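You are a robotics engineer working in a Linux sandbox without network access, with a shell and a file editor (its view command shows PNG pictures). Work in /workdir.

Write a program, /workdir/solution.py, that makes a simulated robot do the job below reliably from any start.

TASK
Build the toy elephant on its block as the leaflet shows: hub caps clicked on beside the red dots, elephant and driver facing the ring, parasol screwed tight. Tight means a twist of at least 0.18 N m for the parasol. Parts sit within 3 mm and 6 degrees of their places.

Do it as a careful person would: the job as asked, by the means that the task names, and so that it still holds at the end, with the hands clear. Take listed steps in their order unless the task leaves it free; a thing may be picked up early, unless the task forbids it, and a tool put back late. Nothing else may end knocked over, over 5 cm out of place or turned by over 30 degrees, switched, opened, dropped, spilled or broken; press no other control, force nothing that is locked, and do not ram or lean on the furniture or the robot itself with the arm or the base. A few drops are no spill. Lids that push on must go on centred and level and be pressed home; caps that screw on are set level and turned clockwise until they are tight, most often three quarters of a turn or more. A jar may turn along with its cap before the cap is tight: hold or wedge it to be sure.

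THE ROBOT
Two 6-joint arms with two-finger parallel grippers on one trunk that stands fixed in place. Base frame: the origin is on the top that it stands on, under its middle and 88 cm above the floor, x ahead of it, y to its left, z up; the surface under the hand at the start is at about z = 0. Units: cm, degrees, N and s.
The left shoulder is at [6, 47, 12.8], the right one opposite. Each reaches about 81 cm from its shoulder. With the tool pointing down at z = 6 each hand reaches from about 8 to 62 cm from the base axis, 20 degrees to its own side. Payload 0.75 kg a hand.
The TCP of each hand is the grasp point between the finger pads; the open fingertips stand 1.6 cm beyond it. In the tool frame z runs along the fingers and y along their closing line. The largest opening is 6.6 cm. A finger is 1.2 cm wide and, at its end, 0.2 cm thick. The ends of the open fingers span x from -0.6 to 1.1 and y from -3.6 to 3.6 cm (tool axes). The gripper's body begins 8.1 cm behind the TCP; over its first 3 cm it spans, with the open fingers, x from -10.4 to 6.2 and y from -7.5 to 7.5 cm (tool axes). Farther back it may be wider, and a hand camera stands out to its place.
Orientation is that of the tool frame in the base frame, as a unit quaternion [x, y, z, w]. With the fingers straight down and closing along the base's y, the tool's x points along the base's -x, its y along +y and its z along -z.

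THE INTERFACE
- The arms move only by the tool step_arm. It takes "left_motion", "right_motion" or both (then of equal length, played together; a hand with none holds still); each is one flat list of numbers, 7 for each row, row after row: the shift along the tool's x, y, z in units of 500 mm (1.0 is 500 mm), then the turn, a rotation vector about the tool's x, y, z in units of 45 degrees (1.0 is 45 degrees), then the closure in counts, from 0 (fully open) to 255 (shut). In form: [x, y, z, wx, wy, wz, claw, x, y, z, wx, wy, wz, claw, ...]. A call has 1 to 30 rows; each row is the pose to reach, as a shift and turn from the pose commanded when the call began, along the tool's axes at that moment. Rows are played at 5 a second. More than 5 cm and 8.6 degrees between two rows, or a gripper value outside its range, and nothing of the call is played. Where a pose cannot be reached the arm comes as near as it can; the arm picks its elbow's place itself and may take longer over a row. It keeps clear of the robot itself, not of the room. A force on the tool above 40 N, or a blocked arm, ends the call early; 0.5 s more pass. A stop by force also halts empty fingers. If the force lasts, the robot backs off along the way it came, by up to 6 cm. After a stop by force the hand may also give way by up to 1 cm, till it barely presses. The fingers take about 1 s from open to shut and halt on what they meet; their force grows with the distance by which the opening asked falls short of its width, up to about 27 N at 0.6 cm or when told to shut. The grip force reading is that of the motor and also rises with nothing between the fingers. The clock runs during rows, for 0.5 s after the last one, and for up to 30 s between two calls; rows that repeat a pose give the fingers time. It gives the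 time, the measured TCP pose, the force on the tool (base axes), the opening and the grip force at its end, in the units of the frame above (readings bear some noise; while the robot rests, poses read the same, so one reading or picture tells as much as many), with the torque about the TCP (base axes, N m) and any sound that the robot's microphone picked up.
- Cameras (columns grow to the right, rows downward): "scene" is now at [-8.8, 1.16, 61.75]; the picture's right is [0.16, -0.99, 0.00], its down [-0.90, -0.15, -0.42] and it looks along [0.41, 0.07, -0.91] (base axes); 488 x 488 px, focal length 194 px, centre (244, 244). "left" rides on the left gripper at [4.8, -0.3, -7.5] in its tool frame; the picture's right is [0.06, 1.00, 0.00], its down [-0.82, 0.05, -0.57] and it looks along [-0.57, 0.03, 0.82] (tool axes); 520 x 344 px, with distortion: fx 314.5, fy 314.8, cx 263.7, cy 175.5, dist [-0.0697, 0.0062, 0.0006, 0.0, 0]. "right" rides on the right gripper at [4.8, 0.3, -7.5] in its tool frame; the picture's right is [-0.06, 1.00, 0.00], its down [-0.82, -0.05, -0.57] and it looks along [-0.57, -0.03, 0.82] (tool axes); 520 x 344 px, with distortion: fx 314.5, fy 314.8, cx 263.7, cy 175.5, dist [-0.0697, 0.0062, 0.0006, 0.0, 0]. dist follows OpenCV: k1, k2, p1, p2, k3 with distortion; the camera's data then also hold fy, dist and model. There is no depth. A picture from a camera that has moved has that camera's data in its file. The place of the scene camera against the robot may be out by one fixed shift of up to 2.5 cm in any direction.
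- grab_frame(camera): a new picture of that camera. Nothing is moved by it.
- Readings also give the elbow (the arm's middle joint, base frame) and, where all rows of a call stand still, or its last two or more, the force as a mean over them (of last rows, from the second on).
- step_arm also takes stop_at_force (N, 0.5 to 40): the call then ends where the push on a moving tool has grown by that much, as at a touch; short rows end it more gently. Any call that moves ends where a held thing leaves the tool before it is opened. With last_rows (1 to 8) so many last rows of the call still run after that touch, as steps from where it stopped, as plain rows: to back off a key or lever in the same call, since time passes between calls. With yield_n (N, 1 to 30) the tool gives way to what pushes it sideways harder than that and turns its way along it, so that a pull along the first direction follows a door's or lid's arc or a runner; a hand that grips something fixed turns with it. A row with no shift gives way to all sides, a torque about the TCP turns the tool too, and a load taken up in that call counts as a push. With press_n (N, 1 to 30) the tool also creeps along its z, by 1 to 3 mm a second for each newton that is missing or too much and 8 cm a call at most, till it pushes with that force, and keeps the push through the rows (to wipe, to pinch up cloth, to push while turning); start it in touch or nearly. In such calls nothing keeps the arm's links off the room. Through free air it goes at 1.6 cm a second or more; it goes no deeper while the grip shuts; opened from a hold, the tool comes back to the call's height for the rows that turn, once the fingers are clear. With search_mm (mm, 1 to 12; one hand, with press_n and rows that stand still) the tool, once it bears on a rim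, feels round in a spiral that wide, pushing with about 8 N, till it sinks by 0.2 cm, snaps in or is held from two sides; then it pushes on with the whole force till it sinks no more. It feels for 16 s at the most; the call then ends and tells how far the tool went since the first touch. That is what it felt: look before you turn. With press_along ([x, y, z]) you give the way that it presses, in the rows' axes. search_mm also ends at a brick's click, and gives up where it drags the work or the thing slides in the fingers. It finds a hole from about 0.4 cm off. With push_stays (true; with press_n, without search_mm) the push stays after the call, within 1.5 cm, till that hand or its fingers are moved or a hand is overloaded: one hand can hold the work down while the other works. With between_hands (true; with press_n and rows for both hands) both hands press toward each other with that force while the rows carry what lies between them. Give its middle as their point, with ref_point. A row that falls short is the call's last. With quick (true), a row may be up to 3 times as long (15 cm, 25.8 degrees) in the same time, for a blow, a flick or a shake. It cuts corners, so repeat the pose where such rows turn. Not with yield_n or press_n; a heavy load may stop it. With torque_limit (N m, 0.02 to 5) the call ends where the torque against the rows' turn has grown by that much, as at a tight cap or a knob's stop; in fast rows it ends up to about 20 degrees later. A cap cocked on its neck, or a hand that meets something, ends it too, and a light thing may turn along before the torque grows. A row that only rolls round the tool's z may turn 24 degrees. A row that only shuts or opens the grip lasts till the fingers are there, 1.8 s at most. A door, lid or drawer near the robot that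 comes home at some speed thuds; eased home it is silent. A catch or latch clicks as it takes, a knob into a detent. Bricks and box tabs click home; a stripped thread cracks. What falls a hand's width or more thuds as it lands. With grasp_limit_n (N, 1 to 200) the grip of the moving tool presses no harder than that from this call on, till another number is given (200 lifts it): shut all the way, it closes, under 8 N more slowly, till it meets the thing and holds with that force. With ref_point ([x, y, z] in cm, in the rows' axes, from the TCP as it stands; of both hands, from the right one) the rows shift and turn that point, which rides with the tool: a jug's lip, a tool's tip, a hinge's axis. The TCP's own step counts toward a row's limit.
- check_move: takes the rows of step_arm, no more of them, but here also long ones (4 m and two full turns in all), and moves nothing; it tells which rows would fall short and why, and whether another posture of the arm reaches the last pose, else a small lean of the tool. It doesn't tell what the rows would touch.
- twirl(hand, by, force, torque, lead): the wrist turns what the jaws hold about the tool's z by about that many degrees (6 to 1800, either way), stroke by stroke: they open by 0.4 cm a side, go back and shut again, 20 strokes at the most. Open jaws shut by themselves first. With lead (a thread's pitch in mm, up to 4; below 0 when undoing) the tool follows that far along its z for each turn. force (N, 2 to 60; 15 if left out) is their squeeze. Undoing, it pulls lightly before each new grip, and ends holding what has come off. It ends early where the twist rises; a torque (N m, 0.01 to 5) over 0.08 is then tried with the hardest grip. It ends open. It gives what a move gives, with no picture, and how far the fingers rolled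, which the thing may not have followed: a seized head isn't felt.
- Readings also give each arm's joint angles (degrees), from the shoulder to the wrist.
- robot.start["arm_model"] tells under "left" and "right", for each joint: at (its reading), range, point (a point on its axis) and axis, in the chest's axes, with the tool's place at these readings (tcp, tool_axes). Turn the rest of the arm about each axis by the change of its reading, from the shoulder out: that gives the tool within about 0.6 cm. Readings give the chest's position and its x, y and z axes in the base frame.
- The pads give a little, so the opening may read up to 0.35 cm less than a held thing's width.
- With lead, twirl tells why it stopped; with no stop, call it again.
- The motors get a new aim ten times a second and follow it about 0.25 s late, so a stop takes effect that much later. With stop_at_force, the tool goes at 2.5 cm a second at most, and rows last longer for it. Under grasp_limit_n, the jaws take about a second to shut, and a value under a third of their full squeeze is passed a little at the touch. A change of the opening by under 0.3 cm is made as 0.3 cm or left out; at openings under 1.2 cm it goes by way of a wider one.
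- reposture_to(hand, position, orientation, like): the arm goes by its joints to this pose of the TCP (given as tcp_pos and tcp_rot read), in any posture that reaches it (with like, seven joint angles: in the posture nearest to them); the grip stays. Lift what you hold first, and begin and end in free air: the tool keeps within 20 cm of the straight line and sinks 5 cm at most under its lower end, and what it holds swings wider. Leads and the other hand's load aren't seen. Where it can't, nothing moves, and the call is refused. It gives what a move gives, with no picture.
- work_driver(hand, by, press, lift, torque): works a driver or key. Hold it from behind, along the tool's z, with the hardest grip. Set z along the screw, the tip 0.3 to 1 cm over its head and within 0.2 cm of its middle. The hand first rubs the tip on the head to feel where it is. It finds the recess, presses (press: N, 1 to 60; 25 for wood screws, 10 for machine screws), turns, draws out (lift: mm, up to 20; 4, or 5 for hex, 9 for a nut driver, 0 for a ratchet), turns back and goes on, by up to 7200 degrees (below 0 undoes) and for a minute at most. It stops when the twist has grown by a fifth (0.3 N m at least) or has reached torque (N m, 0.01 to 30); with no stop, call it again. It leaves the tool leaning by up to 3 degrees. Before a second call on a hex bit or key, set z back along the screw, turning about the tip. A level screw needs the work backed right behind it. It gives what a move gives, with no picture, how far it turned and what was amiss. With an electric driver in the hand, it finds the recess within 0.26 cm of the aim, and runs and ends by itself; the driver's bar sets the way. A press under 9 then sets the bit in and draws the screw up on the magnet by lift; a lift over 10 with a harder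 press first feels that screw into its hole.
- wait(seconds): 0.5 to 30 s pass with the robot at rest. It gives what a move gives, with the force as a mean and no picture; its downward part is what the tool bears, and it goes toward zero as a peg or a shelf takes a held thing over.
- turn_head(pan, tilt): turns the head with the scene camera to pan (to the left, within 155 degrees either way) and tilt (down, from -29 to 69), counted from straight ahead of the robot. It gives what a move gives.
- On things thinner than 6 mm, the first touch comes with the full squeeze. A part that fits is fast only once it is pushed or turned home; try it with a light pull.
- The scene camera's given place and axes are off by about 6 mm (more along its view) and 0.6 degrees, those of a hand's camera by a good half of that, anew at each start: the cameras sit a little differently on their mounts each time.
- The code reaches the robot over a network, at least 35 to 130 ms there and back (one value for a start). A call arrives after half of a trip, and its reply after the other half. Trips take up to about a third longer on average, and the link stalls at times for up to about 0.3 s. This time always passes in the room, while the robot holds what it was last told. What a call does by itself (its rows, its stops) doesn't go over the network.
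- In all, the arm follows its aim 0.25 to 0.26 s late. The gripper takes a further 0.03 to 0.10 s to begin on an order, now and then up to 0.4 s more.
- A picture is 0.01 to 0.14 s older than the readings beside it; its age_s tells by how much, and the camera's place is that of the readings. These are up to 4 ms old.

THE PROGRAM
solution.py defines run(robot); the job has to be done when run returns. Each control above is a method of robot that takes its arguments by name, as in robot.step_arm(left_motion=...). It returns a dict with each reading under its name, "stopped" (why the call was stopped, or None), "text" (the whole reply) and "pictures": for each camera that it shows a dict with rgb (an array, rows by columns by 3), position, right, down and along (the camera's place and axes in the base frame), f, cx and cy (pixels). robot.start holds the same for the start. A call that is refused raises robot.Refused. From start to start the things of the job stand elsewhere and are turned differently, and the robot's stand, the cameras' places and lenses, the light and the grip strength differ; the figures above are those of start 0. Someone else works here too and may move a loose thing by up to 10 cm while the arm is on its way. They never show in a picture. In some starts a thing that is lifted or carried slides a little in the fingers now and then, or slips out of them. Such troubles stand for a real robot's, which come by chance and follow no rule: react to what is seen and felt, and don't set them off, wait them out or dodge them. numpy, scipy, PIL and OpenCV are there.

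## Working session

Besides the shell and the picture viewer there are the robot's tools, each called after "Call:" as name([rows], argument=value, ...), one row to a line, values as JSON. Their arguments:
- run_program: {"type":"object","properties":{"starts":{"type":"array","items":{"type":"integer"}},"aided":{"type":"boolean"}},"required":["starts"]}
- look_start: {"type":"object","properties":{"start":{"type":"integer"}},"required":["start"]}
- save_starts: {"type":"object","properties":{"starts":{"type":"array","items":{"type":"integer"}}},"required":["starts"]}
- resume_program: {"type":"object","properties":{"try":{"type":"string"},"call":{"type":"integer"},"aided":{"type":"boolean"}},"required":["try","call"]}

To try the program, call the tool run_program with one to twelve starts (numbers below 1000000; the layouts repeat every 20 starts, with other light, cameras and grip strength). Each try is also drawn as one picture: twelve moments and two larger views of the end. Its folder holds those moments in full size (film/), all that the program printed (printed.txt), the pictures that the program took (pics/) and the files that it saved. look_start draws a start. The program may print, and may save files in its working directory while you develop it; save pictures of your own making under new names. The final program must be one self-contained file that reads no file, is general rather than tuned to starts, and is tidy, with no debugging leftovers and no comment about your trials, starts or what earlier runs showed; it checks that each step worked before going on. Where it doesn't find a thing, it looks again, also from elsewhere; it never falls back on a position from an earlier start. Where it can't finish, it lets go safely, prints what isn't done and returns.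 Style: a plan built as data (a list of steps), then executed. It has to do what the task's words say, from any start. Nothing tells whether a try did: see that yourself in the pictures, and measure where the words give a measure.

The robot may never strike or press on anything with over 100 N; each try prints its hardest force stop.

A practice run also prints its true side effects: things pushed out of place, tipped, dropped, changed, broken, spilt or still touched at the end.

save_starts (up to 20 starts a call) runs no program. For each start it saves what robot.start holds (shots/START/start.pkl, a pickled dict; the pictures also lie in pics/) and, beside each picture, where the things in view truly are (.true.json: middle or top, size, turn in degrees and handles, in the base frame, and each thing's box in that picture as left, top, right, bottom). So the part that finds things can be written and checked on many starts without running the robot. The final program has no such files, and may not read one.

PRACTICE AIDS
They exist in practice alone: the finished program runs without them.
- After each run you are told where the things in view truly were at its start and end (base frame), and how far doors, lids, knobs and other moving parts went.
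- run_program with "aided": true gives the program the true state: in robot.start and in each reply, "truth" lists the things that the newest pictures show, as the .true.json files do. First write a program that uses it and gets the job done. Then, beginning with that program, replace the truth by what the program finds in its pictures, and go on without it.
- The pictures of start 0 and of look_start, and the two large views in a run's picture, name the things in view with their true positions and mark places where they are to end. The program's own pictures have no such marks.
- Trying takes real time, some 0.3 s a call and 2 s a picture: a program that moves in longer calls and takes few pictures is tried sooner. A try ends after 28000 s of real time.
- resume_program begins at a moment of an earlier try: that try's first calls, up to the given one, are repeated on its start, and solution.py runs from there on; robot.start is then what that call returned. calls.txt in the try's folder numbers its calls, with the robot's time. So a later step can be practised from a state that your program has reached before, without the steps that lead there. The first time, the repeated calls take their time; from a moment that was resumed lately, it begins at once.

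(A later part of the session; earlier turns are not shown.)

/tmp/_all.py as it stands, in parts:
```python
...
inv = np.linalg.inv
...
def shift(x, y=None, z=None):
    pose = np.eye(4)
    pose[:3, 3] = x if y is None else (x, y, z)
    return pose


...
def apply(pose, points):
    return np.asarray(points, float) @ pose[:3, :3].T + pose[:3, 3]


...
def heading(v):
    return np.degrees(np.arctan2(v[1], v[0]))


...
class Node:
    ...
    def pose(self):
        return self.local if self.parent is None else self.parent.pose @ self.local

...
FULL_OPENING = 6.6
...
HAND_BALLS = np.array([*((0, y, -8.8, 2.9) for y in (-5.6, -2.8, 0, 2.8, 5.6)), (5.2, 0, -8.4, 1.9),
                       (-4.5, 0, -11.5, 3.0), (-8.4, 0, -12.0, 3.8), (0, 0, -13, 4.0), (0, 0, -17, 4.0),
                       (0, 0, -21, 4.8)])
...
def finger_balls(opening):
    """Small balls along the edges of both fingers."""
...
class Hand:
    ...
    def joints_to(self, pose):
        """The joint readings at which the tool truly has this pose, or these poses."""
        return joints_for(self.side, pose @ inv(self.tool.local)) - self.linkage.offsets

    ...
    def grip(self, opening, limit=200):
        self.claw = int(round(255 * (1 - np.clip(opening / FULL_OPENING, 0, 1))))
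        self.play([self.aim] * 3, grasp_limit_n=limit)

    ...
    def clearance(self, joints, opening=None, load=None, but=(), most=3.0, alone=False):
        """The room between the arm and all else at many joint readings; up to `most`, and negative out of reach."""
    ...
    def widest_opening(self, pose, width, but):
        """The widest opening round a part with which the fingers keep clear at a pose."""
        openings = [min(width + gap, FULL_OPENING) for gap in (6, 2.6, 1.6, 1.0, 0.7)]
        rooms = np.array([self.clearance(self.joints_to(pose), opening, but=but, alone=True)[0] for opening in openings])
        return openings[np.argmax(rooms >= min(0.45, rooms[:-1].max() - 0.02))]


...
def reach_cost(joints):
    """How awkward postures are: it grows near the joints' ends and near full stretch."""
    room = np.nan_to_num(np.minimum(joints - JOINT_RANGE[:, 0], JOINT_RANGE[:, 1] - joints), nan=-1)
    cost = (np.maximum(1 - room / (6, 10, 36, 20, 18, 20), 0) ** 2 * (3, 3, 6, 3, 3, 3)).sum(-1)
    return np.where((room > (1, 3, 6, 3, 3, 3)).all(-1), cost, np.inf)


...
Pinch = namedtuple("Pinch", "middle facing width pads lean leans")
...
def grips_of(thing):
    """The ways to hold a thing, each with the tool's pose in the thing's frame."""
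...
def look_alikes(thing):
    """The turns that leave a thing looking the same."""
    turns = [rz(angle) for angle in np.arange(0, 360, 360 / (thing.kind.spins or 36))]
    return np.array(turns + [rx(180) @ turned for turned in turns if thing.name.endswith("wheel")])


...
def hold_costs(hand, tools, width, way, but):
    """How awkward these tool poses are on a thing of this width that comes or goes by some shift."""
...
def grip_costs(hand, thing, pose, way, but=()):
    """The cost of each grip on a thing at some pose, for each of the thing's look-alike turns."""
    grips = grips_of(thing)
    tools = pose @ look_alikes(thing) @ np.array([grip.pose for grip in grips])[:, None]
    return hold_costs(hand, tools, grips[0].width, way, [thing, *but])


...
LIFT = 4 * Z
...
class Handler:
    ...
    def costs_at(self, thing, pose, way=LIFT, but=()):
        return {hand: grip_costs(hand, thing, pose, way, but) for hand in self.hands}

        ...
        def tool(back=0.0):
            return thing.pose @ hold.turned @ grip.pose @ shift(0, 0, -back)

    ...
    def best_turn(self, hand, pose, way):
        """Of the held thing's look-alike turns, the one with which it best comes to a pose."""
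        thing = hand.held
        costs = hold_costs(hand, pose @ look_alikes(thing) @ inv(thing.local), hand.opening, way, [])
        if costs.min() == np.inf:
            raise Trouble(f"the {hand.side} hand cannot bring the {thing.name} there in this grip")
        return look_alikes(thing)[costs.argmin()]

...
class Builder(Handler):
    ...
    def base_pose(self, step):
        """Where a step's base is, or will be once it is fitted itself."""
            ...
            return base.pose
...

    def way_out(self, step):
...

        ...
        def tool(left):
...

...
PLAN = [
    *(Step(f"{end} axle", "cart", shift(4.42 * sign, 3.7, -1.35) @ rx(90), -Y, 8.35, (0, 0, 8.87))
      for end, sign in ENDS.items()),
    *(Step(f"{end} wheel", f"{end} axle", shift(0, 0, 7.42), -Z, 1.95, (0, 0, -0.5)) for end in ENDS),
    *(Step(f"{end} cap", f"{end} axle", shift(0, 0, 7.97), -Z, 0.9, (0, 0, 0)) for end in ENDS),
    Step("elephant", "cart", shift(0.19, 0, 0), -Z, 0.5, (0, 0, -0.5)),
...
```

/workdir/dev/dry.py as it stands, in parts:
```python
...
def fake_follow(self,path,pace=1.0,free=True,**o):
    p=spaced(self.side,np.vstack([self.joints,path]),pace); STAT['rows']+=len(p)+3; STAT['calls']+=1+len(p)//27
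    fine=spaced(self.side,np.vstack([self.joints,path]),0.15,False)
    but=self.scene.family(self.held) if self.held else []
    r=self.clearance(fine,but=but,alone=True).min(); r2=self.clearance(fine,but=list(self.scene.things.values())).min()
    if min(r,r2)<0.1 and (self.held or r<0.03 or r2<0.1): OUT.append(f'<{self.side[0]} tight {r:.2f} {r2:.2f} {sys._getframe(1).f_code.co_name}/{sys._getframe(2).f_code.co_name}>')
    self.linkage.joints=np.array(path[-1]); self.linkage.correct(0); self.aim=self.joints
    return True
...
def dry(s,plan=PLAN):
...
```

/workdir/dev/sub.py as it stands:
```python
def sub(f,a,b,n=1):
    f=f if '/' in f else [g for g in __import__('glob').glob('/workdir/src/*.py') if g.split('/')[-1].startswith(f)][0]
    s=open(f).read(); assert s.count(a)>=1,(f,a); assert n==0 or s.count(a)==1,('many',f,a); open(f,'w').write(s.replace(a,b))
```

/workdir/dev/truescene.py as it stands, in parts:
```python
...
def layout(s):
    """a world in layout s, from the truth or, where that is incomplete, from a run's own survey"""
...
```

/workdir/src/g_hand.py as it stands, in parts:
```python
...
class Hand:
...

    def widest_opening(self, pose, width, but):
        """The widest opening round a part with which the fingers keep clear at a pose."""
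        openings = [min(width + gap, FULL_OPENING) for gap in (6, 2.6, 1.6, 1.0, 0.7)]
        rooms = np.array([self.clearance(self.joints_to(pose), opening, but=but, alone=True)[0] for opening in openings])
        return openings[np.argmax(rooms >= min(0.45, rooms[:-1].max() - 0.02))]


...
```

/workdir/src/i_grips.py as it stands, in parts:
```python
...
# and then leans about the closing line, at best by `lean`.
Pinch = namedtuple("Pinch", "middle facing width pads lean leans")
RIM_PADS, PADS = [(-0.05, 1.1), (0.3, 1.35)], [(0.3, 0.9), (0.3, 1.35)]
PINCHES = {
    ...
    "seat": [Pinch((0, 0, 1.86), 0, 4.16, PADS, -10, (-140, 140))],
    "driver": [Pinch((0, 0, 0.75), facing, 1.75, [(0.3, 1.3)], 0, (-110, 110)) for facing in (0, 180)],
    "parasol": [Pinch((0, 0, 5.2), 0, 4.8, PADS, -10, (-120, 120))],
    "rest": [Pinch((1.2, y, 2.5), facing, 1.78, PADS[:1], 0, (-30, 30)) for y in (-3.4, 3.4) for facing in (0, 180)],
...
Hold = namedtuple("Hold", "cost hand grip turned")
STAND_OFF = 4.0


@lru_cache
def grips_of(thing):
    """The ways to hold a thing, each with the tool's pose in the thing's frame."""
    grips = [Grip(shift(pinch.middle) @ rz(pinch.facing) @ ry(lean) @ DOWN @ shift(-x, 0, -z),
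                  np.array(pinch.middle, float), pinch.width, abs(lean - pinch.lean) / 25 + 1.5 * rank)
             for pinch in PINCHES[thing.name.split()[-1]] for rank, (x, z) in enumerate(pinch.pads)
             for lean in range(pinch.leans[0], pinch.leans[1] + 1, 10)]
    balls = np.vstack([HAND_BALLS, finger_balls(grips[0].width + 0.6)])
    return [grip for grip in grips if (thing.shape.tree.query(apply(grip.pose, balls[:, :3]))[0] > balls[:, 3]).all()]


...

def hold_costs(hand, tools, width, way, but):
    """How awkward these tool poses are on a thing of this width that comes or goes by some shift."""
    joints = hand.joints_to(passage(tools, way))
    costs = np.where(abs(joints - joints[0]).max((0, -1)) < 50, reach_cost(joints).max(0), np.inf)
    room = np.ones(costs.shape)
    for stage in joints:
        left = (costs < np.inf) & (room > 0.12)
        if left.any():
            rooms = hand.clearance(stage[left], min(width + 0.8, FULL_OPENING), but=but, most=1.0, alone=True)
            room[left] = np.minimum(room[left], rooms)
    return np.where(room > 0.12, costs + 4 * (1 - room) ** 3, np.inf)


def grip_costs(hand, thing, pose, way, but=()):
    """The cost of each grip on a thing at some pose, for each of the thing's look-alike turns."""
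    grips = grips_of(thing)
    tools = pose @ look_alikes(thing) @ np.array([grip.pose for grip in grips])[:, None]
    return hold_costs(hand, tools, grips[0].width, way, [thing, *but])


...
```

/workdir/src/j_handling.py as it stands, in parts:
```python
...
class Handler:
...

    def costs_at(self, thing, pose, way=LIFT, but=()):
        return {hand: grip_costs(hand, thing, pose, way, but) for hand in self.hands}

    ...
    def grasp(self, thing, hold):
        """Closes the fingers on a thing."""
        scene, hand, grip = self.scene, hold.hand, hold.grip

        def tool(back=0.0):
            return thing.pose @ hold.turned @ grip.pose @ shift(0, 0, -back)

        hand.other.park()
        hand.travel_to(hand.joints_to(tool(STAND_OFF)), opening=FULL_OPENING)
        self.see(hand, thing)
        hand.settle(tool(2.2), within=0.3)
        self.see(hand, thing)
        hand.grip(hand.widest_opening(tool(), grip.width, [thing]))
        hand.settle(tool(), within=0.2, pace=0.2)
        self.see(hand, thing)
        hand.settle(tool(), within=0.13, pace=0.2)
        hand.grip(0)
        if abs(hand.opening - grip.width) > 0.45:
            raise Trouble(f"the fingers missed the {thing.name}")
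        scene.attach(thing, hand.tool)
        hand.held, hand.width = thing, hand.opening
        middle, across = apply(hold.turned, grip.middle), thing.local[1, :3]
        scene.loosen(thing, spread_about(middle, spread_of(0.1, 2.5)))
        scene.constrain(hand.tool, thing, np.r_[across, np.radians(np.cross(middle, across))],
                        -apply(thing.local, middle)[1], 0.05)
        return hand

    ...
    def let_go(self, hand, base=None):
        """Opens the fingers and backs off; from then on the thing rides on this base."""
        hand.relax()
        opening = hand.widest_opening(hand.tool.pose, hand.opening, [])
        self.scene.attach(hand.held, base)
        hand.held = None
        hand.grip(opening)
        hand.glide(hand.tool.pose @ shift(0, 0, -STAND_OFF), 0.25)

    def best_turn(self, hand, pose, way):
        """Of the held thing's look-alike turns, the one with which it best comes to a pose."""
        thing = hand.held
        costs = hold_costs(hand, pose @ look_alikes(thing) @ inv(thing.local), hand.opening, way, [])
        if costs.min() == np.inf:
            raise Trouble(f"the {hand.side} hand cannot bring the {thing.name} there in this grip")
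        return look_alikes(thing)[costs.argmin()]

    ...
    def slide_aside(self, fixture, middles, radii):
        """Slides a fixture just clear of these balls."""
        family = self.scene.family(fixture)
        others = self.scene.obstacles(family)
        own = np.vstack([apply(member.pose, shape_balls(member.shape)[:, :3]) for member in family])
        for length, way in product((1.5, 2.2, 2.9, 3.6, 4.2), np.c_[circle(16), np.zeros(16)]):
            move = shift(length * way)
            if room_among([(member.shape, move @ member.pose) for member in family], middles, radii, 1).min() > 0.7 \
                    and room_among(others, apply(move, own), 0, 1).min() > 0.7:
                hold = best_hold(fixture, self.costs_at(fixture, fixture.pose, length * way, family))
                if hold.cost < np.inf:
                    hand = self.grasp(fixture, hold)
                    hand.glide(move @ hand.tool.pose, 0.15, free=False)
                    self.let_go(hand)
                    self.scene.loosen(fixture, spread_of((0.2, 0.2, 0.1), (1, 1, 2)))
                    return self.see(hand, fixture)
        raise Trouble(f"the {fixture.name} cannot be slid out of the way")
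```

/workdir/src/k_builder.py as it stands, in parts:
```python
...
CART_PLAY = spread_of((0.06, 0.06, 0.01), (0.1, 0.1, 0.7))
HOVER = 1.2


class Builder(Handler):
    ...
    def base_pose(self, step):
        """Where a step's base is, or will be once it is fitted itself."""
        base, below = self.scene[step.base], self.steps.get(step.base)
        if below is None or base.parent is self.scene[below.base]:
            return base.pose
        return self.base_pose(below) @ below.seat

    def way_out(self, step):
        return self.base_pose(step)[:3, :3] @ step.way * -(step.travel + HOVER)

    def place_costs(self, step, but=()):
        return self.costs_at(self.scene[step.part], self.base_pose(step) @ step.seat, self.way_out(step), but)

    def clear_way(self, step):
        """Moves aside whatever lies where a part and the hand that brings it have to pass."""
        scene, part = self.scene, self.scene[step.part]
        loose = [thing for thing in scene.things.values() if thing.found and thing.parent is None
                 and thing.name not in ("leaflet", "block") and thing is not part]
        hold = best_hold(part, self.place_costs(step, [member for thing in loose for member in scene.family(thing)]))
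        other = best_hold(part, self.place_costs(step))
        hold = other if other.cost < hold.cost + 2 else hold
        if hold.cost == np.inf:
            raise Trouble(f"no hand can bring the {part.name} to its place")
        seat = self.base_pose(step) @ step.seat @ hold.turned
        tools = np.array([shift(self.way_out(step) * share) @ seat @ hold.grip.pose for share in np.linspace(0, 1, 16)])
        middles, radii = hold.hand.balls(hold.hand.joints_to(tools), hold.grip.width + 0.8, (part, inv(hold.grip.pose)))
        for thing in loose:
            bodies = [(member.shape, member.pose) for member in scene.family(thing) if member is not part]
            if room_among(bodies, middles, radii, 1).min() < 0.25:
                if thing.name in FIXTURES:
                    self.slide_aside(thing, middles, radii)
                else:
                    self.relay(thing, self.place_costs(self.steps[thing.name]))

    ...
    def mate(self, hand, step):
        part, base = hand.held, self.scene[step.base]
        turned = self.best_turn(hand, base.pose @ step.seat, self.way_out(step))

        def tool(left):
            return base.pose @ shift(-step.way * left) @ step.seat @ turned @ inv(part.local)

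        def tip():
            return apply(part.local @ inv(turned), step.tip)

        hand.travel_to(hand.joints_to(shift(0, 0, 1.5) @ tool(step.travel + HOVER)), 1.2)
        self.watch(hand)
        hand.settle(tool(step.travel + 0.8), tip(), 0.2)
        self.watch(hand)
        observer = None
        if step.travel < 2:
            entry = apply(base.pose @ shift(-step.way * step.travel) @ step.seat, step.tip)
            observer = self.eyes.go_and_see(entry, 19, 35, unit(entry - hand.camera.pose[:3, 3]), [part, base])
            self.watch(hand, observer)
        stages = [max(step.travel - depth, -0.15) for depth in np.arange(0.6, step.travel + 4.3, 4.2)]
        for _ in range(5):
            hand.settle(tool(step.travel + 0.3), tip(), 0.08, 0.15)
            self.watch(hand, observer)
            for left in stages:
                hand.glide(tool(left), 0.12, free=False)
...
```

```bash
cd /workdir && python3 - <<'EOF'
exec(open('/workdir/dev/sub.py').read())
sub('i_','''Pinch = namedtuple("Pinch", "middle facing width pads lean leans")
RIM_PADS, PADS = [(-0.05, 1.1), (0.3, 1.35)], [(0.3, 0.9), (0.3, 1.35)]''','''Pinch = namedtuple("Pinch", "middle facing width pads lean leans cost", defaults=[0])
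RIM_PADS, PADS = [(-0.05, 1.1), (0.05, 1.35)], [(0.3, 0.9), (0.3, 1.35)]''')
sub('i_','''    "driver": [Pinch((0, 0, 0.75), facing, 1.75, [(0.3, 1.3)], 0, (-110, 110)) for facing in (0, 180)],
''','''    "driver": [*(Pinch((0, 0, 0.75), facing, 1.75, [(0.3, 1.3)], 0, (-110, 110)) for facing in (0, 180)),
               *(Pinch((0, 0, 3.55), facing, 1.4, [(0.3, 1.1)], 0, (-70, 70), 5) for facing in range(0, 360, 30))],
''')
sub('i_','''                  np.array(pinch.middle, float), pinch.width, abs(lean - pinch.lean) / 25 + 1.5 * rank)''','''                  np.array(pinch.middle, float), pinch.width, pinch.cost + abs(lean - pinch.lean) / 25 + 1.5 * rank)''')
sub('i_','''    balls = np.vstack([HAND_BALLS, finger_balls(grips[0].width + 0.6)])''','''    balls = np.vstack([HAND_BALLS, finger_balls(grips[0].width + PICK_GAP)])''')
sub('i_','STAND_OFF = 4.0\n','STAND_OFF = 4.0\nPICK_GAP, RELEASE_GAP = 0.8, 0.3\n')
sub('i_','def hold_costs(hand, tools, width, way, but):\n    """How awkward these tool poses are on a thing of this width that comes or goes by some shift."""','def hold_costs(hand, tools, opening, way, but):\n    """How awkward these tool poses are, with the fingers so far open, on a thing that comes or goes by some shift."""')
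sub('i_','min(width + 0.8, FULL_OPENING)','min(opening, FULL_OPENING)')
sub('i_','def grip_costs(hand, thing, pose, way, but=()):','def grip_costs(hand, thing, pose, way, gap, but):')
sub('i_','grips[0].width, way, [thing, *but])','grips[0].width + gap, way, [thing, *but])')
sub('j_','''    def costs_at(self, thing, pose, way=LIFT, but=()):
        return {hand: grip_costs(hand, thing, pose, way, but) for hand in self.hands}''','''    def costs_at(self, thing, pose, way=LIFT, gap=PICK_GAP, but=()):
        return {hand: grip_costs(hand, thing, pose, way, gap, but) for hand in self.hands}''')
sub('j_','length * way, family))','length * way, but=family))')
sub('j_','hand.opening, way, [])','hand.opening + RELEASE_GAP, way, [])')
sub('k_','''        return self.costs_at(self.scene[step.part], self.base_pose(step) @ step.seat, self.way_out(step), but)''','''        seat = self.base_pose(step) @ step.seat
        return self.costs_at(self.scene[step.part], seat, self.way_out(step), RELEASE_GAP, but)''')
sub('k_','hold.grip.width + 0.8, (part','hold.grip.width + PICK_GAP, (part')
sub('k_','if step.travel < 2:','if step.travel < 1.6 and step.base in ("cart", "elephant"):')
sub('g_','for gap in (6, 2.6, 1.6, 1.0, 0.7)]','for gap in (6, 2.6, 1.6, 1.0, 0.7, least)]')
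sub('g_','def widest_opening(self, pose, width, but):','def widest_opening(self, pose, width, least, but):')
sub('g_','return openings[np.argmax(rooms >= min(0.45, rooms[:-1].max() - 0.02))]','return openings[np.argmax(rooms >= min(0.4, rooms[-1] - 0.02))]')
sub('j_','hand.widest_opening(tool(), grip.width, [thing])','hand.widest_opening(tool(), grip.width, PICK_GAP, [thing])')
sub('j_','hand.widest_opening(hand.tool.pose, hand.opening, [])','hand.widest_opening(hand.tool.pose, hand.opening, RELEASE_GAP + 0.1, [])')
sub('g_','for gap in (6, 2.6, 1.6, 1.0, 0.7, least)]','for gap in (6, 2.6, 1.8, 1.2, 0.8, least)]')
EOF
cat > dev/dryall.sh <<'EOF'
cd /workdir; (python3 dev/dry.py 0,1,2,3,4,5,6,7,8,9 > /tmp/o1 2>&1 &  python3 dev/dry.py 10,11,12,13,14,15,16,17,18,19 > /tmp/o2 2>&1; wait); cat /tmp/o1 /tmp/o2 | cut -c1-420
EOF
bash dev/dryall.sh
```

```text
0 0s FAIL front axle: no hand can bring the front axle to its place 0 0
2 12s faxle:l2/-120 raxle:l0/-120 fwhee:r0/60 rwhee:r1/60 fcap:r1/60 rcap:r1/60 eleph:l1/-20 saddl:r1/-30 seat:l2/40 drive:r2/-0 paras:r0/-20 175 135
3 13s rest:l0/-0 faxle:l6/-100 <l tight 0.08 3.00 glide/mate> eleph:l0/10 raxle:l0/-120 fwhee:r0/60 rwhee:r2/60 fcap:r1/60 rcap:r1/60 eleph:l1/10 saddl:l1/-10 seat:l1/-40 drive:r3/-10 paras:r2/-50 195 145
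4 12s faxle:l3/-100 <l tight 0.08 3.00 glide/mate> eleph:l1/-30 raxle:l0/-120 fwhee:r0/60 rwhee:r1/60 fcap:r1/60 rcap:r1/60 eleph:r1/-20 saddl:r4/-20 seat:l0/-20 drive:r2/-0 paras:r2/-50 187 141
5 13s saddl:l2/-50 faxle:l4/-110 <l tight 0.08 3.00 glide/mate> raxle:l0/-120 fwhee:r0/60 rwhee:r1/60 fcap:r1/60 rcap:r1/60 eleph:l1/-20 saddl:r2/-30 seat:l0/-20 drive:r2/-0 paras:r2/-70 184 141
6 0s FAIL front axle: no hand can bring the front axle to its place 0 0
8 13s faxle:l7/-100 <l tight 0.08 3.00 glide/mate> eleph:l1/10 raxle:l1/-100 fwhee:r0/60 rwhee:r1/60 fcap:r1/60 rcap:r1/60 eleph:l1/10 saddl:l3/-20 seat:l0/-10 drive:r3/-10 paras:r4/-100 186 141
9 0s FAIL front axle: the rest cannot be slid out of the way 0 0
10 35s faxle:l3/-100 <l tight 0.08 3.00 glide/mate> eleph:l1/-10 raxle:l0/-120 fwhee:r0/60 paras:r2/-60 rwhee:r1/60 fcap:r1/60 rcap:r1/60 eleph:r1/-20 saddl:l2/-20 seat:l0/-20 drive:r6/0 drive:r2/-10 paras:l2/30 214 153
11 0s FAIL front axle: no hand can bring the front axle to its place 0 0
12 1s FAIL front axle: the rest cannot be slid out of the way 0 0
14 13s faxle:l3/-110 <l tight 0.09 3.00 glide/mate> eleph:r3/-60 raxle:l0/-120 fwhee:r0/60 rwhee:r1/60 fcap:r1/60 rcap:r1/70 eleph:l1/-20 saddl:l1/-30 seat:l0/-20 drive:r2/-0 paras:r2/-60 186 141
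15 12s faxle:l3/-110 <l tight 0.09 3.00 glide/mate> raxle:l1/-120 fwhee:r0/60 rwhee:r2/70 <r tight 0.09 3.00 glide/mate> fcap:r1/60 rcap:r1/60 eleph:l1/-20 saddl:l3/30 seat:l0/-20 drive:r2/-0 paras:r2/-50 181 135
16 12s rest:l0/-0 faxle:l3/-100 <l tight 0.08 3.00 glide/mate> eleph:l1/-10 raxle:l0/-120 fwhee:r0/70 rwhee:r2/70 <r tight 0.09 3.00 glide/mate> fcap:r2/70 rcap:r3/70 eleph:r1/-20 saddl:l2/-20 seat:l0/-20 drive:r2/-0 paras:r2/-60 198 145
17 1s FAIL front axle: the rest cannot be slid out of the way 0 0
19 19s faxle:l5/-100 faxle:l7/-130 <l tight 0.05 3.00 glide/mate> raxle:l4/-90 <l tight 0.07 3.00 glide/mate> fwhee:r0/60 rwhee:r1/60 fcap:r1/60 rcap:r2/70 eleph:l0/-0 saddl:l1/-10 seat:l1/-30 drive:r1/-0 paras:r3/-70 192 141
```

```bash
cd /workdir && cat > /tmp/t.py <<'EOF'
import sys; sys.argv=['','']; __name__='x'
exec(open('/workdir/dev/dry.py').read())
np.set_printoptions(precision=2,linewidth=200,floatmode='fixed')
for s in (0,9):
  sc,L,R,eyes=layout(s); st=PLAN[0]; part=sc[st.part]; pose=sc['cart'].pose@st.seat
  print(s,sc['cart'].pose[:3,3],part.pose[:3,3],heading(part.pose[:3,2]))
  for g in grips_of(part):
    lean=round(np.degrees(np.arctan2(-g.pose[0,2],-g.pose[2,2])))
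    if lean not in (-140,-130,-120,-110): continue
    tools=pose@look_alikes(part)@g.pose
    k=np.argmax(-tools[:,2,2]); ks=(k+np.arange(-3,4))%36; j=L.joints_to(tools[ks]); 
    print(lean,round(g.cost,1),'reach',reach_cost(j),'room',L.clearance(j,5.06,but=[t for t in sc.things.values() if t.name not in ('cart','block')],alone=True,most=1))
    if g.cost<1:
        tools=part.pose@look_alikes(part)@g.pose
        k=np.argmax(-tools[:,2,2]); ks=(k+np.arange(-3,4))%36; j=L.joints_to(tools[ks]); 
        print('     pick reach',reach_cost(j),'room',L.clearance(j,5.56,but=[part],alone=True,most=1),j[3].round(0))
EOF
python3 /tmp/t.py
```

```text
0 [22.53  3.00  5.63] [14.52 30.24  3.00] -114.00000000000001
-140 0.8 reach [0.31 0.52 0.79 1.20 3.03  inf  inf] room [-0.01  0.02  0.01 -0.00  0.02 -9.00 -9.00]
     pick reach [3.35  inf  inf  inf  inf  inf  inf] room [ 0.16  0.44  0.44 -9.00 -9.00 -9.00 -9.00] [ -7.00  -8.00 161.00 -57.00  62.00 151.00]
-130 0.4 reach [0.01 0.07 0.21 1.22  inf  inf  inf] room [ 0.00  0.04  0.03 -0.00 -9.00 -9.00 -9.00]
     pick reach [2.76 3.87  inf  inf  inf  inf  inf] room [ 0.11  0.15  0.46 -9.00 -9.00 -9.00 -9.00] [-17.00 -17.00 161.00 -51.00  55.00 134.00]
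-120 0.0 reach [0.00 0.00 0.00 0.06 1.49  inf  inf] room [-0.06  0.02  0.04 -0.01  0.01 -9.00 -9.00]
     pick reach [2.15 3.23  inf  inf  inf  inf  inf] room [-0.03 -0.07  0.42 -9.00 -9.00 -9.00 -9.00] [-29.00 -23.00 159.00 -41.00  49.00 114.00]
-110 0.4 reach [0.00 0.00 0.00 0.00 1.91  inf  inf] room [-0.06  0.01  0.01  0.04  0.07 -9.00 -9.00]
     pick reach [1.58 2.55 3.82  inf  inf  inf  inf] room [-0.10 -0.08  0.42  0.94 -9.00 -9.00 -9.00] [-41.00 -25.00 156.00 -27.00  46.00  91.00]
-140 2.3 reach [0.31 0.53 0.80 1.23 2.96  inf  inf] room [ 0.06  0.01  0.04  0.03  0.05 -9.00 -9.00]
-130 1.9 reach [0.01 0.07 0.20 1.18  inf  inf  inf] room [-0.00  0.00  0.00  0.03 -9.00 -9.00 -9.00]
-120 1.5 reach [0.00 0.00 0.00 0.04 1.43  inf  inf] room [-0.01  0.03  0.02  0.04  0.06 -9.00 -9.00]
-110 1.9 reach [0.00 0.00 0.00 0.00 1.98  inf  inf] room [-0.03 -0.02  0.01  0.06  0.07 -9.00 -9.00]
9 [22.63 -7.00  5.63] [10.74 18.02  3.00] -92.0
-140 0.8 reach [0.00 0.00 0.04 1.02  inf  inf  inf] room [-0.01  0.02  0.01 -0.00  0.02 -9.00 -9.00]
     pick reach [inf inf inf inf inf inf inf] room [ 0.16 -9.00 -9.00 -9.00 -9.00 -9.00 -9.00] [ -68.00  -10.00  164.00 -137.00   28.00  157.00]
-130 0.4 reach [0.00 0.00 0.00 0.84  inf  inf  inf] room [ 0.00  0.04  0.03 -0.00  0.04 -9.00 -9.00]
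     pick reach [3.83  inf  inf  inf  inf  inf  inf] room [ 0.11  0.15  0.46  0.99 -9.00 -9.00 -9.00] [-71.00 -14.00 158.00 -99.00  13.00 115.00]
-120 0.0 reach [0.00 0.00 0.00 0.48  inf  inf  inf] room [-0.06  0.02  0.04 -0.01 -9.00 -9.00 -9.00]
     pick reach [2.25 2.80 3.36 6.10  inf  inf  inf] room [-0.03 -0.07  0.42  0.98 -9.00 -9.00 -9.00] [-74.00 -13.00 151.00 -33.00  16.00  47.00]
-110 0.4 reach [0.00 0.00 0.00 1.12  inf  inf  inf] room [-0.06  0.01  0.01  0.04 -9.00 -9.00 -9.00]
     pick reach [1.04 1.42 1.81  inf  inf  inf  inf] room [-0.10 -0.08  0.42 -9.00 -9.00 -9.00 -9.00] [-77.00 -10.00 144.00 -11.00  28.00  24.00]
-140 2.3 reach [0.00 0.00 0.04 1.03  inf  inf  inf] room [ 0.06  0.01  0.04  0.03  0.05 -9.00 -9.00]
-130 1.9 reach [0.00 0.00 0.00 0.79  inf  inf  inf] room [-0.00  0.00  0.00  0.03  0.03 -9.00 -9.00]
-120 1.5 reach [0.00 0.00 0.00 0.48  inf  inf  inf] room [-0.01  0.03  0.02  0.04 -9.00 -9.00 -9.00]
-110 1.9 reach [0.00 0.00 0.00 1.12  inf  inf  inf] room [-0.03 -0.02  0.01  0.06 -9.00 -9.00 -9.00]
```

```bash
cd /workdir && python3 - <<'EOF'
exec(open('/workdir/dev/sub.py').read())
sub('i_','PICK_GAP, RELEASE_GAP = 0.8, 0.3\n','''# How much wider than a thing the fingers are taken to be; at its seat they may brush what stands beside it.
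PICK_GAP, SEAT_GAP = 0.8, -0.4
''')
sub('j_','hand.opening + RELEASE_GAP, way, [])','hand.opening + SEAT_GAP, way, [])')
sub('j_','RELEASE_GAP + 0.1','0.4')
sub('k_','''        seat = self.base_pose(step) @ step.seat
        return self.costs_at(self.scene[step.part], seat, self.way_out(step), RELEASE_GAP, but)''','''        return self.costs_at(self.scene[step.part], self.seat_pose(step, NEARLY), self.way_out(step), SEAT_GAP, but)''')
sub('k_','''    def way_out(self, step):''','''    def seat_pose(self, step, left=0.0):
        return self.base_pose(step) @ shift(-step.way * left) @ step.seat

    def way_out(self, step):''')
sub('k_','return self.base_pose(below) @ below.seat','return self.seat_pose(below)')
sub('k_','seat = self.base_pose(step) @ step.seat @ hold.turned','seat = self.seat_pose(step) @ hold.turned')
sub('k_','self.best_turn(hand, base.pose @ step.seat, self.way_out(step))','self.best_turn(hand, self.seat_pose(step, NEARLY), self.way_out(step))')
sub('k_','return base.pose @ shift(-step.way * left) @ step.seat @ turned @ inv(part.local)','return self.seat_pose(step, left) @ turned @ inv(part.local)')
sub('k_','apply(base.pose @ shift(-step.way * step.travel) @ step.seat, step.tip)','apply(self.seat_pose(step, step.travel), step.tip)')
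sub('k_','HOVER = 1.2\n','HOVER, NEARLY = 0.9, 0.3\n')
EOF
sed -i "s/if min(r,r2)<0.1 and (self.held or r<0.03 or r2<0.1)/if min(r,r2)<0.1 and not (sys._getframe(2).f_code.co_name in ('mate','let_go') and r2>0.1)/" dev/dry.py; bash dev/dryall.sh
```

```text
0 24s seat:l1/-40 faxle:l7/-100 eleph:l3/-60 raxle:l1/-120 fwhee:r2/70 drive:r1/-0 rwhee:r1/80 fcap:r3/80 rcap:r4/80 eleph:r0/-0 saddl:l6/-30 seat:l1/-40 drive:l2/10 paras:r5/-120 217 153
2 13s faxle:l1/-110 raxle:l0/-120 fwhee:r0/60 rwhee:r0/60 fcap:r1/60 rcap:r1/60 eleph:l1/-20 saddl:r3/-20 seat:l2/40 drive:r2/-0 paras:r0/-20 175 135
3 15s rest:l0/-0 faxle:l2/-100 eleph:l0/10 raxle:l0/-120 fwhee:r0/60 rwhee:r1/60 fcap:r1/60 rcap:r1/60 eleph:l1/10 saddl:l3/-10 seat:l1/-40 drive:r3/-10 paras:r2/-50 195 145
4 15s faxle:l2/-100 eleph:l1/-30 raxle:l0/-120 fwhee:r0/60 rwhee:r1/60 fcap:r1/60 rcap:r1/60 eleph:r1/-20 saddl:r6/-20 seat:l0/-20 drive:r2/-0 paras:r2/-50 187 141
5 13s saddl:l2/-50 faxle:l2/-110 raxle:l0/-120 fwhee:r0/60 rwhee:r0/60 fcap:r1/60 rcap:r1/60 eleph:l1/-20 saddl:r4/-30 seat:l0/-20 drive:r2/-0 paras:r2/-70 184 141
6 13s rest:l0/-0 faxle:l4/-110 raxle:l1/-100 fwhee:r1/70 rwhee:r1/80 fcap:r2/70 rcap:r2/80 eleph:l0/-0 saddl:l3/-10 seat:l1/-30 drive:r2/10 paras:r2/-50 179 139
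8 14s faxle:l4/-100 eleph:l1/10 raxle:l1/-100 fwhee:r0/60 rwhee:r0/60 fcap:r1/60 rcap:r1/60 eleph:l1/10 saddl:l5/-20 seat:l0/-10 drive:r3/-10 paras:r4/-100 185 141
9 15s faxle:l5/-110 eleph:l0/-0 raxle:l1/-100 fwhee:r0/60 rwhee:r1/80 fcap:r1/60 rcap:r2/80 eleph:r2/50 saddl:l0/-10 saddl:r4/-40 seat:l1/-30 drive:r2/-0 paras:r3/-90 202 147
10 39s faxle:l2/-100 eleph:l1/-10 raxle:l0/-120 fwhee:r0/60 paras:r2/-60 rwhee:r0/60 fcap:r1/60 rcap:r1/60 eleph:r1/-20 saddl:l4/-20 seat:l0/-20 drive:r6/0 drive:r2/-10 paras:l2/30 214 153
11 16s faxle:l6/-100 eleph:l0/-0 raxle:l2/-90 fwhee:r0/60 rwhee:r1/70 fcap:r1/60 rcap:r1/70 eleph:l0/-0 saddl:l6/-10 seat:l0/-10 drive:r2/10 paras:r2/30 185 141
12 21s rest:l0/-0 faxle:l2/-110 raxle:l1/-110 fwhee:r0/60 drive:r2/-0 rwhee:r1/70 fcap:r1/60 rcap:r1/70 eleph:l4/-30 saddl:l6/-30 seat:l1/-30 drive:r1/-0 paras:r0/-10 199 145
14 14s faxle:l2/-110 eleph:r3/-60 raxle:l0/-120 fwhee:r0/60 rwhee:r0/60 fcap:r1/60 rcap:r1/70 eleph:l1/-20 saddl:l3/-30 seat:l0/-20 drive:r2/-0 paras:r2/-60 188 141
15 13s faxle:l2/-110 raxle:l1/-120 fwhee:r0/60 rwhee:r1/60 fcap:r1/60 rcap:r1/60 eleph:l1/-20 saddl:l4/30 seat:l0/-20 drive:r2/-0 paras:r2/-50 180 135
16 14s rest:l0/-0 faxle:l2/-100 eleph:l1/-10 raxle:l0/-120 fwhee:r0/70 rwhee:r1/70 fcap:r2/80 rcap:r2/80 eleph:r1/-20 saddl:l4/-20 seat:l0/-20 drive:r2/-0 paras:r2/-60 196 145
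17 13s faxle:l5/-110 raxle:l1/-100 fwhee:r1/70 rwhee:r1/90 fcap:r2/80 rcap:r3/80 eleph:l0/-10 eleph:r0/-0 FAIL saddle: no hand finds a way to move the saddle 119 81
19 12s faxle:l6/-100 <l tight 0.07 3.00 glide/settle> raxle:l3/-110 fwhee:r0/60 rwhee:r1/70 fcap:r1/60 rcap:r2/70 eleph:l0/-0 saddl:l2/-10 seat:l1/-30 drive:r1/-0 paras:r3/-70 178 135
```

```bash
cd /workdir && ls && wc -l src/*.py dev/*.py && cat src/a_geometry.py src/b_shapes.py
```

```text
dev
pics
runs
shots
solution.py
src
start0
    96 src/a_geometry.py
   118 src/b_shapes.py
    65 src/c_kinematics.py
   158 src/c_models.py
   240 src/d_vision.py
   186 src/e_belief.py
   211 src/f_scene.py
   289 src/g_hand.py
   142 src/h_eyes.py
    82 src/i_grips.py
   152 src/j_handling.py
   122 src/k_builder.py
    13 src/l_plan.py
    18 dev/an1.py
    16 dev/an2.py
     9 dev/an3.py
    83 dev/ba.py
    97 dev/base0.py
     6 dev/build.py
    41 dev/dry.py
    38 dev/fit1.py
    24 dev/fric.py
    69 dev/gba.py
    52 dev/hooks.py
    20 dev/kin0.py
    25 dev/kinerr.py
    43 dev/kinfit.py
    22 dev/lib.py
    32 dev/m_cart.py
    50 dev/m_finger.py
    10 dev/mk.py
    15 dev/plot.py
    17 dev/replay.py
    14 dev/sheet.py
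     3 dev/sub.py
    19 dev/t_search.py
    12 dev/topview.py
    31 dev/truescene.py
    39 dev/tune.py
    22 dev/x_hyst.py
    45 dev/x_job.py
    20 dev/x_settle.py
     7 dev/x_survey.py
    10 dev/zoom.py
  2783 total
import heapq
from collections import namedtuple
from contextlib import suppress
from functools import cached_property, lru_cache
from itertools import islice, product

import cv2
import numpy as np
from scipy.linalg import block_diag
from scipy.spatial import cKDTree
from scipy.spatial.transform import Rotation

# ---------------------------------------------------------------- geometry
# Lengths are in cm and angles in degrees. A pose is a 4 x 4 matrix.

X, Y, Z = np.eye(3)
inv = np.linalg.inv
norm = np.linalg.norm


def unit(v):
    v = np.asarray(v, float)
    return v / norm(v)


def shift(x, y=None, z=None):
    pose = np.eye(4)
    pose[:3, 3] = x if y is None else (x, y, z)
    return pose


def turn(rotvec):
    pose = np.eye(4)
    pose[:3, :3] = cv2.Rodrigues(np.radians(np.asarray(rotvec, float)))[0]
    return pose


def rx(angle):
    return turn(X * angle)


def ry(angle):
    return turn(Y * angle)


def rz(angle):
    return turn(Z * angle)


def nudge(twist):
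    """The pose of a shift (first three numbers) and a rotation vector (last three)."""
    pose = turn(twist[3:6])
    pose[:3, 3] = twist[:3]
    return pose


def twist_of(pose):
    return np.r_[pose[:3, 3], Rotation.from_matrix(pose[:3, :3]).as_rotvec(degrees=True)]


def frame(origin, z, x):
    """The pose at origin with this z axis and its x axis as near to x as can be."""
    z = unit(z)
    x = unit(np.asarray(x, float) - z * np.dot(x, z))
    pose = shift(origin)
    pose[:3, :3] = np.column_stack([x, np.cross(z, x), z])
    return pose


def apply(pose, points):
    return np.asarray(points, float) @ pose[:3, :3].T + pose[:3, 3]


def about(point, rotation):
    """This rotation, carried out about a point."""
    return shift(point) @ rotation @ shift(-np.asarray(point, float))


def heading(v):
    return np.degrees(np.arctan2(v[1], v[0]))


def angle_between(a, b):
    return np.degrees(np.arctan2(norm(np.cross(a, b)), np.dot(a, b)))


def wrap(angle):
    return (angle + 180) % 360 - 180


def turn_onto(a, b):
    """The smallest rotation that takes direction a to direction b."""
    axis = np.cross(a, b)
    return turn(axis / max(norm(axis), 1e-12) * angle_between(a, b))


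# ---------------------------------------------------------------- shapes

BRASS, WOOD, RED, GREEN, WHITE, BLACK, HOLE, TABLE = range(8)
Solid = namedtuple("Solid", "vertices faces colour weight")


def loft(rings, colour=BRASS, weight=1.0, closed=False):
    """A solid through rings of points, each counter-clockwise about the way to the next."""
    rings = np.asarray(rings, float)
    count, n = rings.shape[:2]
    here, ahead = np.arange(n), (np.arange(n) + 1) % n
    faces = []
    for k in range(count if closed else count - 1):
        low, high = k * n, (k + 1) % count * n
        faces += [np.c_[low + here, low + ahead, high + ahead], np.c_[low + here, high + ahead, high + here]]
    vertices = rings.reshape(-1, 3)
    if not closed:
        top = (count - 1) * n
        faces += [np.c_[ahead, here, np.full(n, count * n)], np.c_[top + here, top + ahead, np.full(n, count * n + 1)]]
        vertices = np.vstack([vertices, rings[0].mean(0), rings[-1].mean(0)])
    return Solid(vertices, np.vstack(faces), colour, weight)


def circle(count):
    a = np.arange(count) * 2 * np.pi / count
    return np.c_[np.cos(a), np.sin(a)]


def placed(pose, solid):
    return solid._replace(vertices=apply(pose, solid.vertices))


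def lathe(profile, pose=np.eye(4), sides=24, **kind):
    """A solid turned about z from (radius, height) pairs that run up its outside."""
    return placed(pose, loft([np.c_[r * circle(sides), np.full(sides, z)] for r, z in profile], **kind))


def ring(radius, thickness, pose):
    return lathe(circle(10) * thickness + (radius, 0), pose, closed=True)


def prism(outline, low, high, pose=np.eye(4), **kind):
    return placed(pose, loft([np.c_[outline, np.full(len(outline), z)] for z in (low, high)], **kind))


def box(low, high, **kind):
    (x0, y0, z0), (x1, y1, z1) = np.minimum(low, high), np.maximum(low, high)
    return prism([(x0, y0), (x1, y0), (x1, y1), (x0, y1)], z0, z1, **kind)


def egg(radii, pose, sides=24, **kind):
    a = np.linspace(0, np.pi, sides // 2 + 2)[1:-1]
    return lathe(zip(np.sin(a), -np.cos(a)), pose @ np.diag([*radii, 1]), sides, **kind)


def hose(points, radii, sides=12, **kind):
    """A bent rod through these points."""
    points = np.asarray(points, float)
    ways = np.gradient(points, axis=0)
    across = unit(np.cross(ways[0], ways[-1]))
    section = np.c_[circle(sides), np.zeros(sides)]
    return loft([apply(frame(p, way, across), section * r) for p, way, r in zip(points, ways, radii)], **kind)


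def spot(radius, pose, colour, weight=1.0):
    """A painted dot or the mouth of a hole, facing along z."""
    return lathe([(radius, -0.02), (radius, 0.004)], pose, 16, colour=colour, weight=weight)


def rounded(length, width, radius):
    a = np.radians(np.linspace(0, 90, 6))
    corner = np.c_[length / 2 - radius + radius * np.cos(a), width / 2 - radius + radius * np.sin(a)]
    half = np.vstack([corner, corner[::-1] * (-1, 1)])
    return np.vstack([half, -half])


class Shape:
    """A thing made of solids, with the edges that may show in a picture."""

    def __init__(self, *solids):
        self.solids = solids
        starts = np.cumsum([0] + [len(s.vertices) for s in solids])
        self.vertices = np.vstack([s.vertices for s in solids])
        self.faces = np.vstack([s.faces + k for s, k in zip(solids, starts)])
        corners = self.vertices[self.faces]
        normals = np.cross(corners[:, 1] - corners[:, 0], corners[:, 2] - corners[:, 0])
        self.areas = norm(normals, axis=1) / 2
        self.normals = normals / np.maximum(2 * self.areas[:, None], 1e-12)
        self.middle = (self.vertices.min(0) + self.vertices.max(0)) / 2
        self.half = self.vertices.max(0) - self.middle
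        self.radius = norm(self.vertices - self.middle, axis=1).max()
        self.centres = corners.mean(1)
        self.face_colour = np.concatenate([np.full(len(s.faces), s.colour) for s in solids])
        face_weight = np.concatenate([np.full(len(s.faces), s.weight) for s in solids])
        halves = np.stack([self.faces, np.roll(self.faces, -1, 1)], 2).reshape(-1, 2)
        order = np.argsort(halves.min(1) * len(self.vertices) + halves.max(1), kind="stable").reshape(-1, 2)
        self.edges, self.edge_faces = halves[order[:, 0]], order // 3
        first, second = self.edge_faces.T
        self.sharp = (self.normals[first] * self.normals[second]).sum(1) < np.cos(np.radians(40))
        self.edge_weight = face_weight[first]

    def facing(self, eye):
        return ((eye - self.centres) * self.normals).sum(1) > 0

    @cached_property
    def skin(self):
        """Points strewn over the surface, and their colours."""
        random = np.random.default_rng(0)
        count = int(np.clip(self.areas.sum() * 80, 6000, 40000))
        faces = random.choice(len(self.faces), count, p=self.areas / self.areas.sum())
        shares = random.dirichlet(np.ones(3), count)
        return (self.vertices[self.faces[faces]] * shares[..., None]).sum(1), self.face_colour[faces]

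    @cached_property
    def tree(self):
        return cKDTree(self.skin[0], leafsize=32, balanced_tree=False, compact_nodes=True)
```

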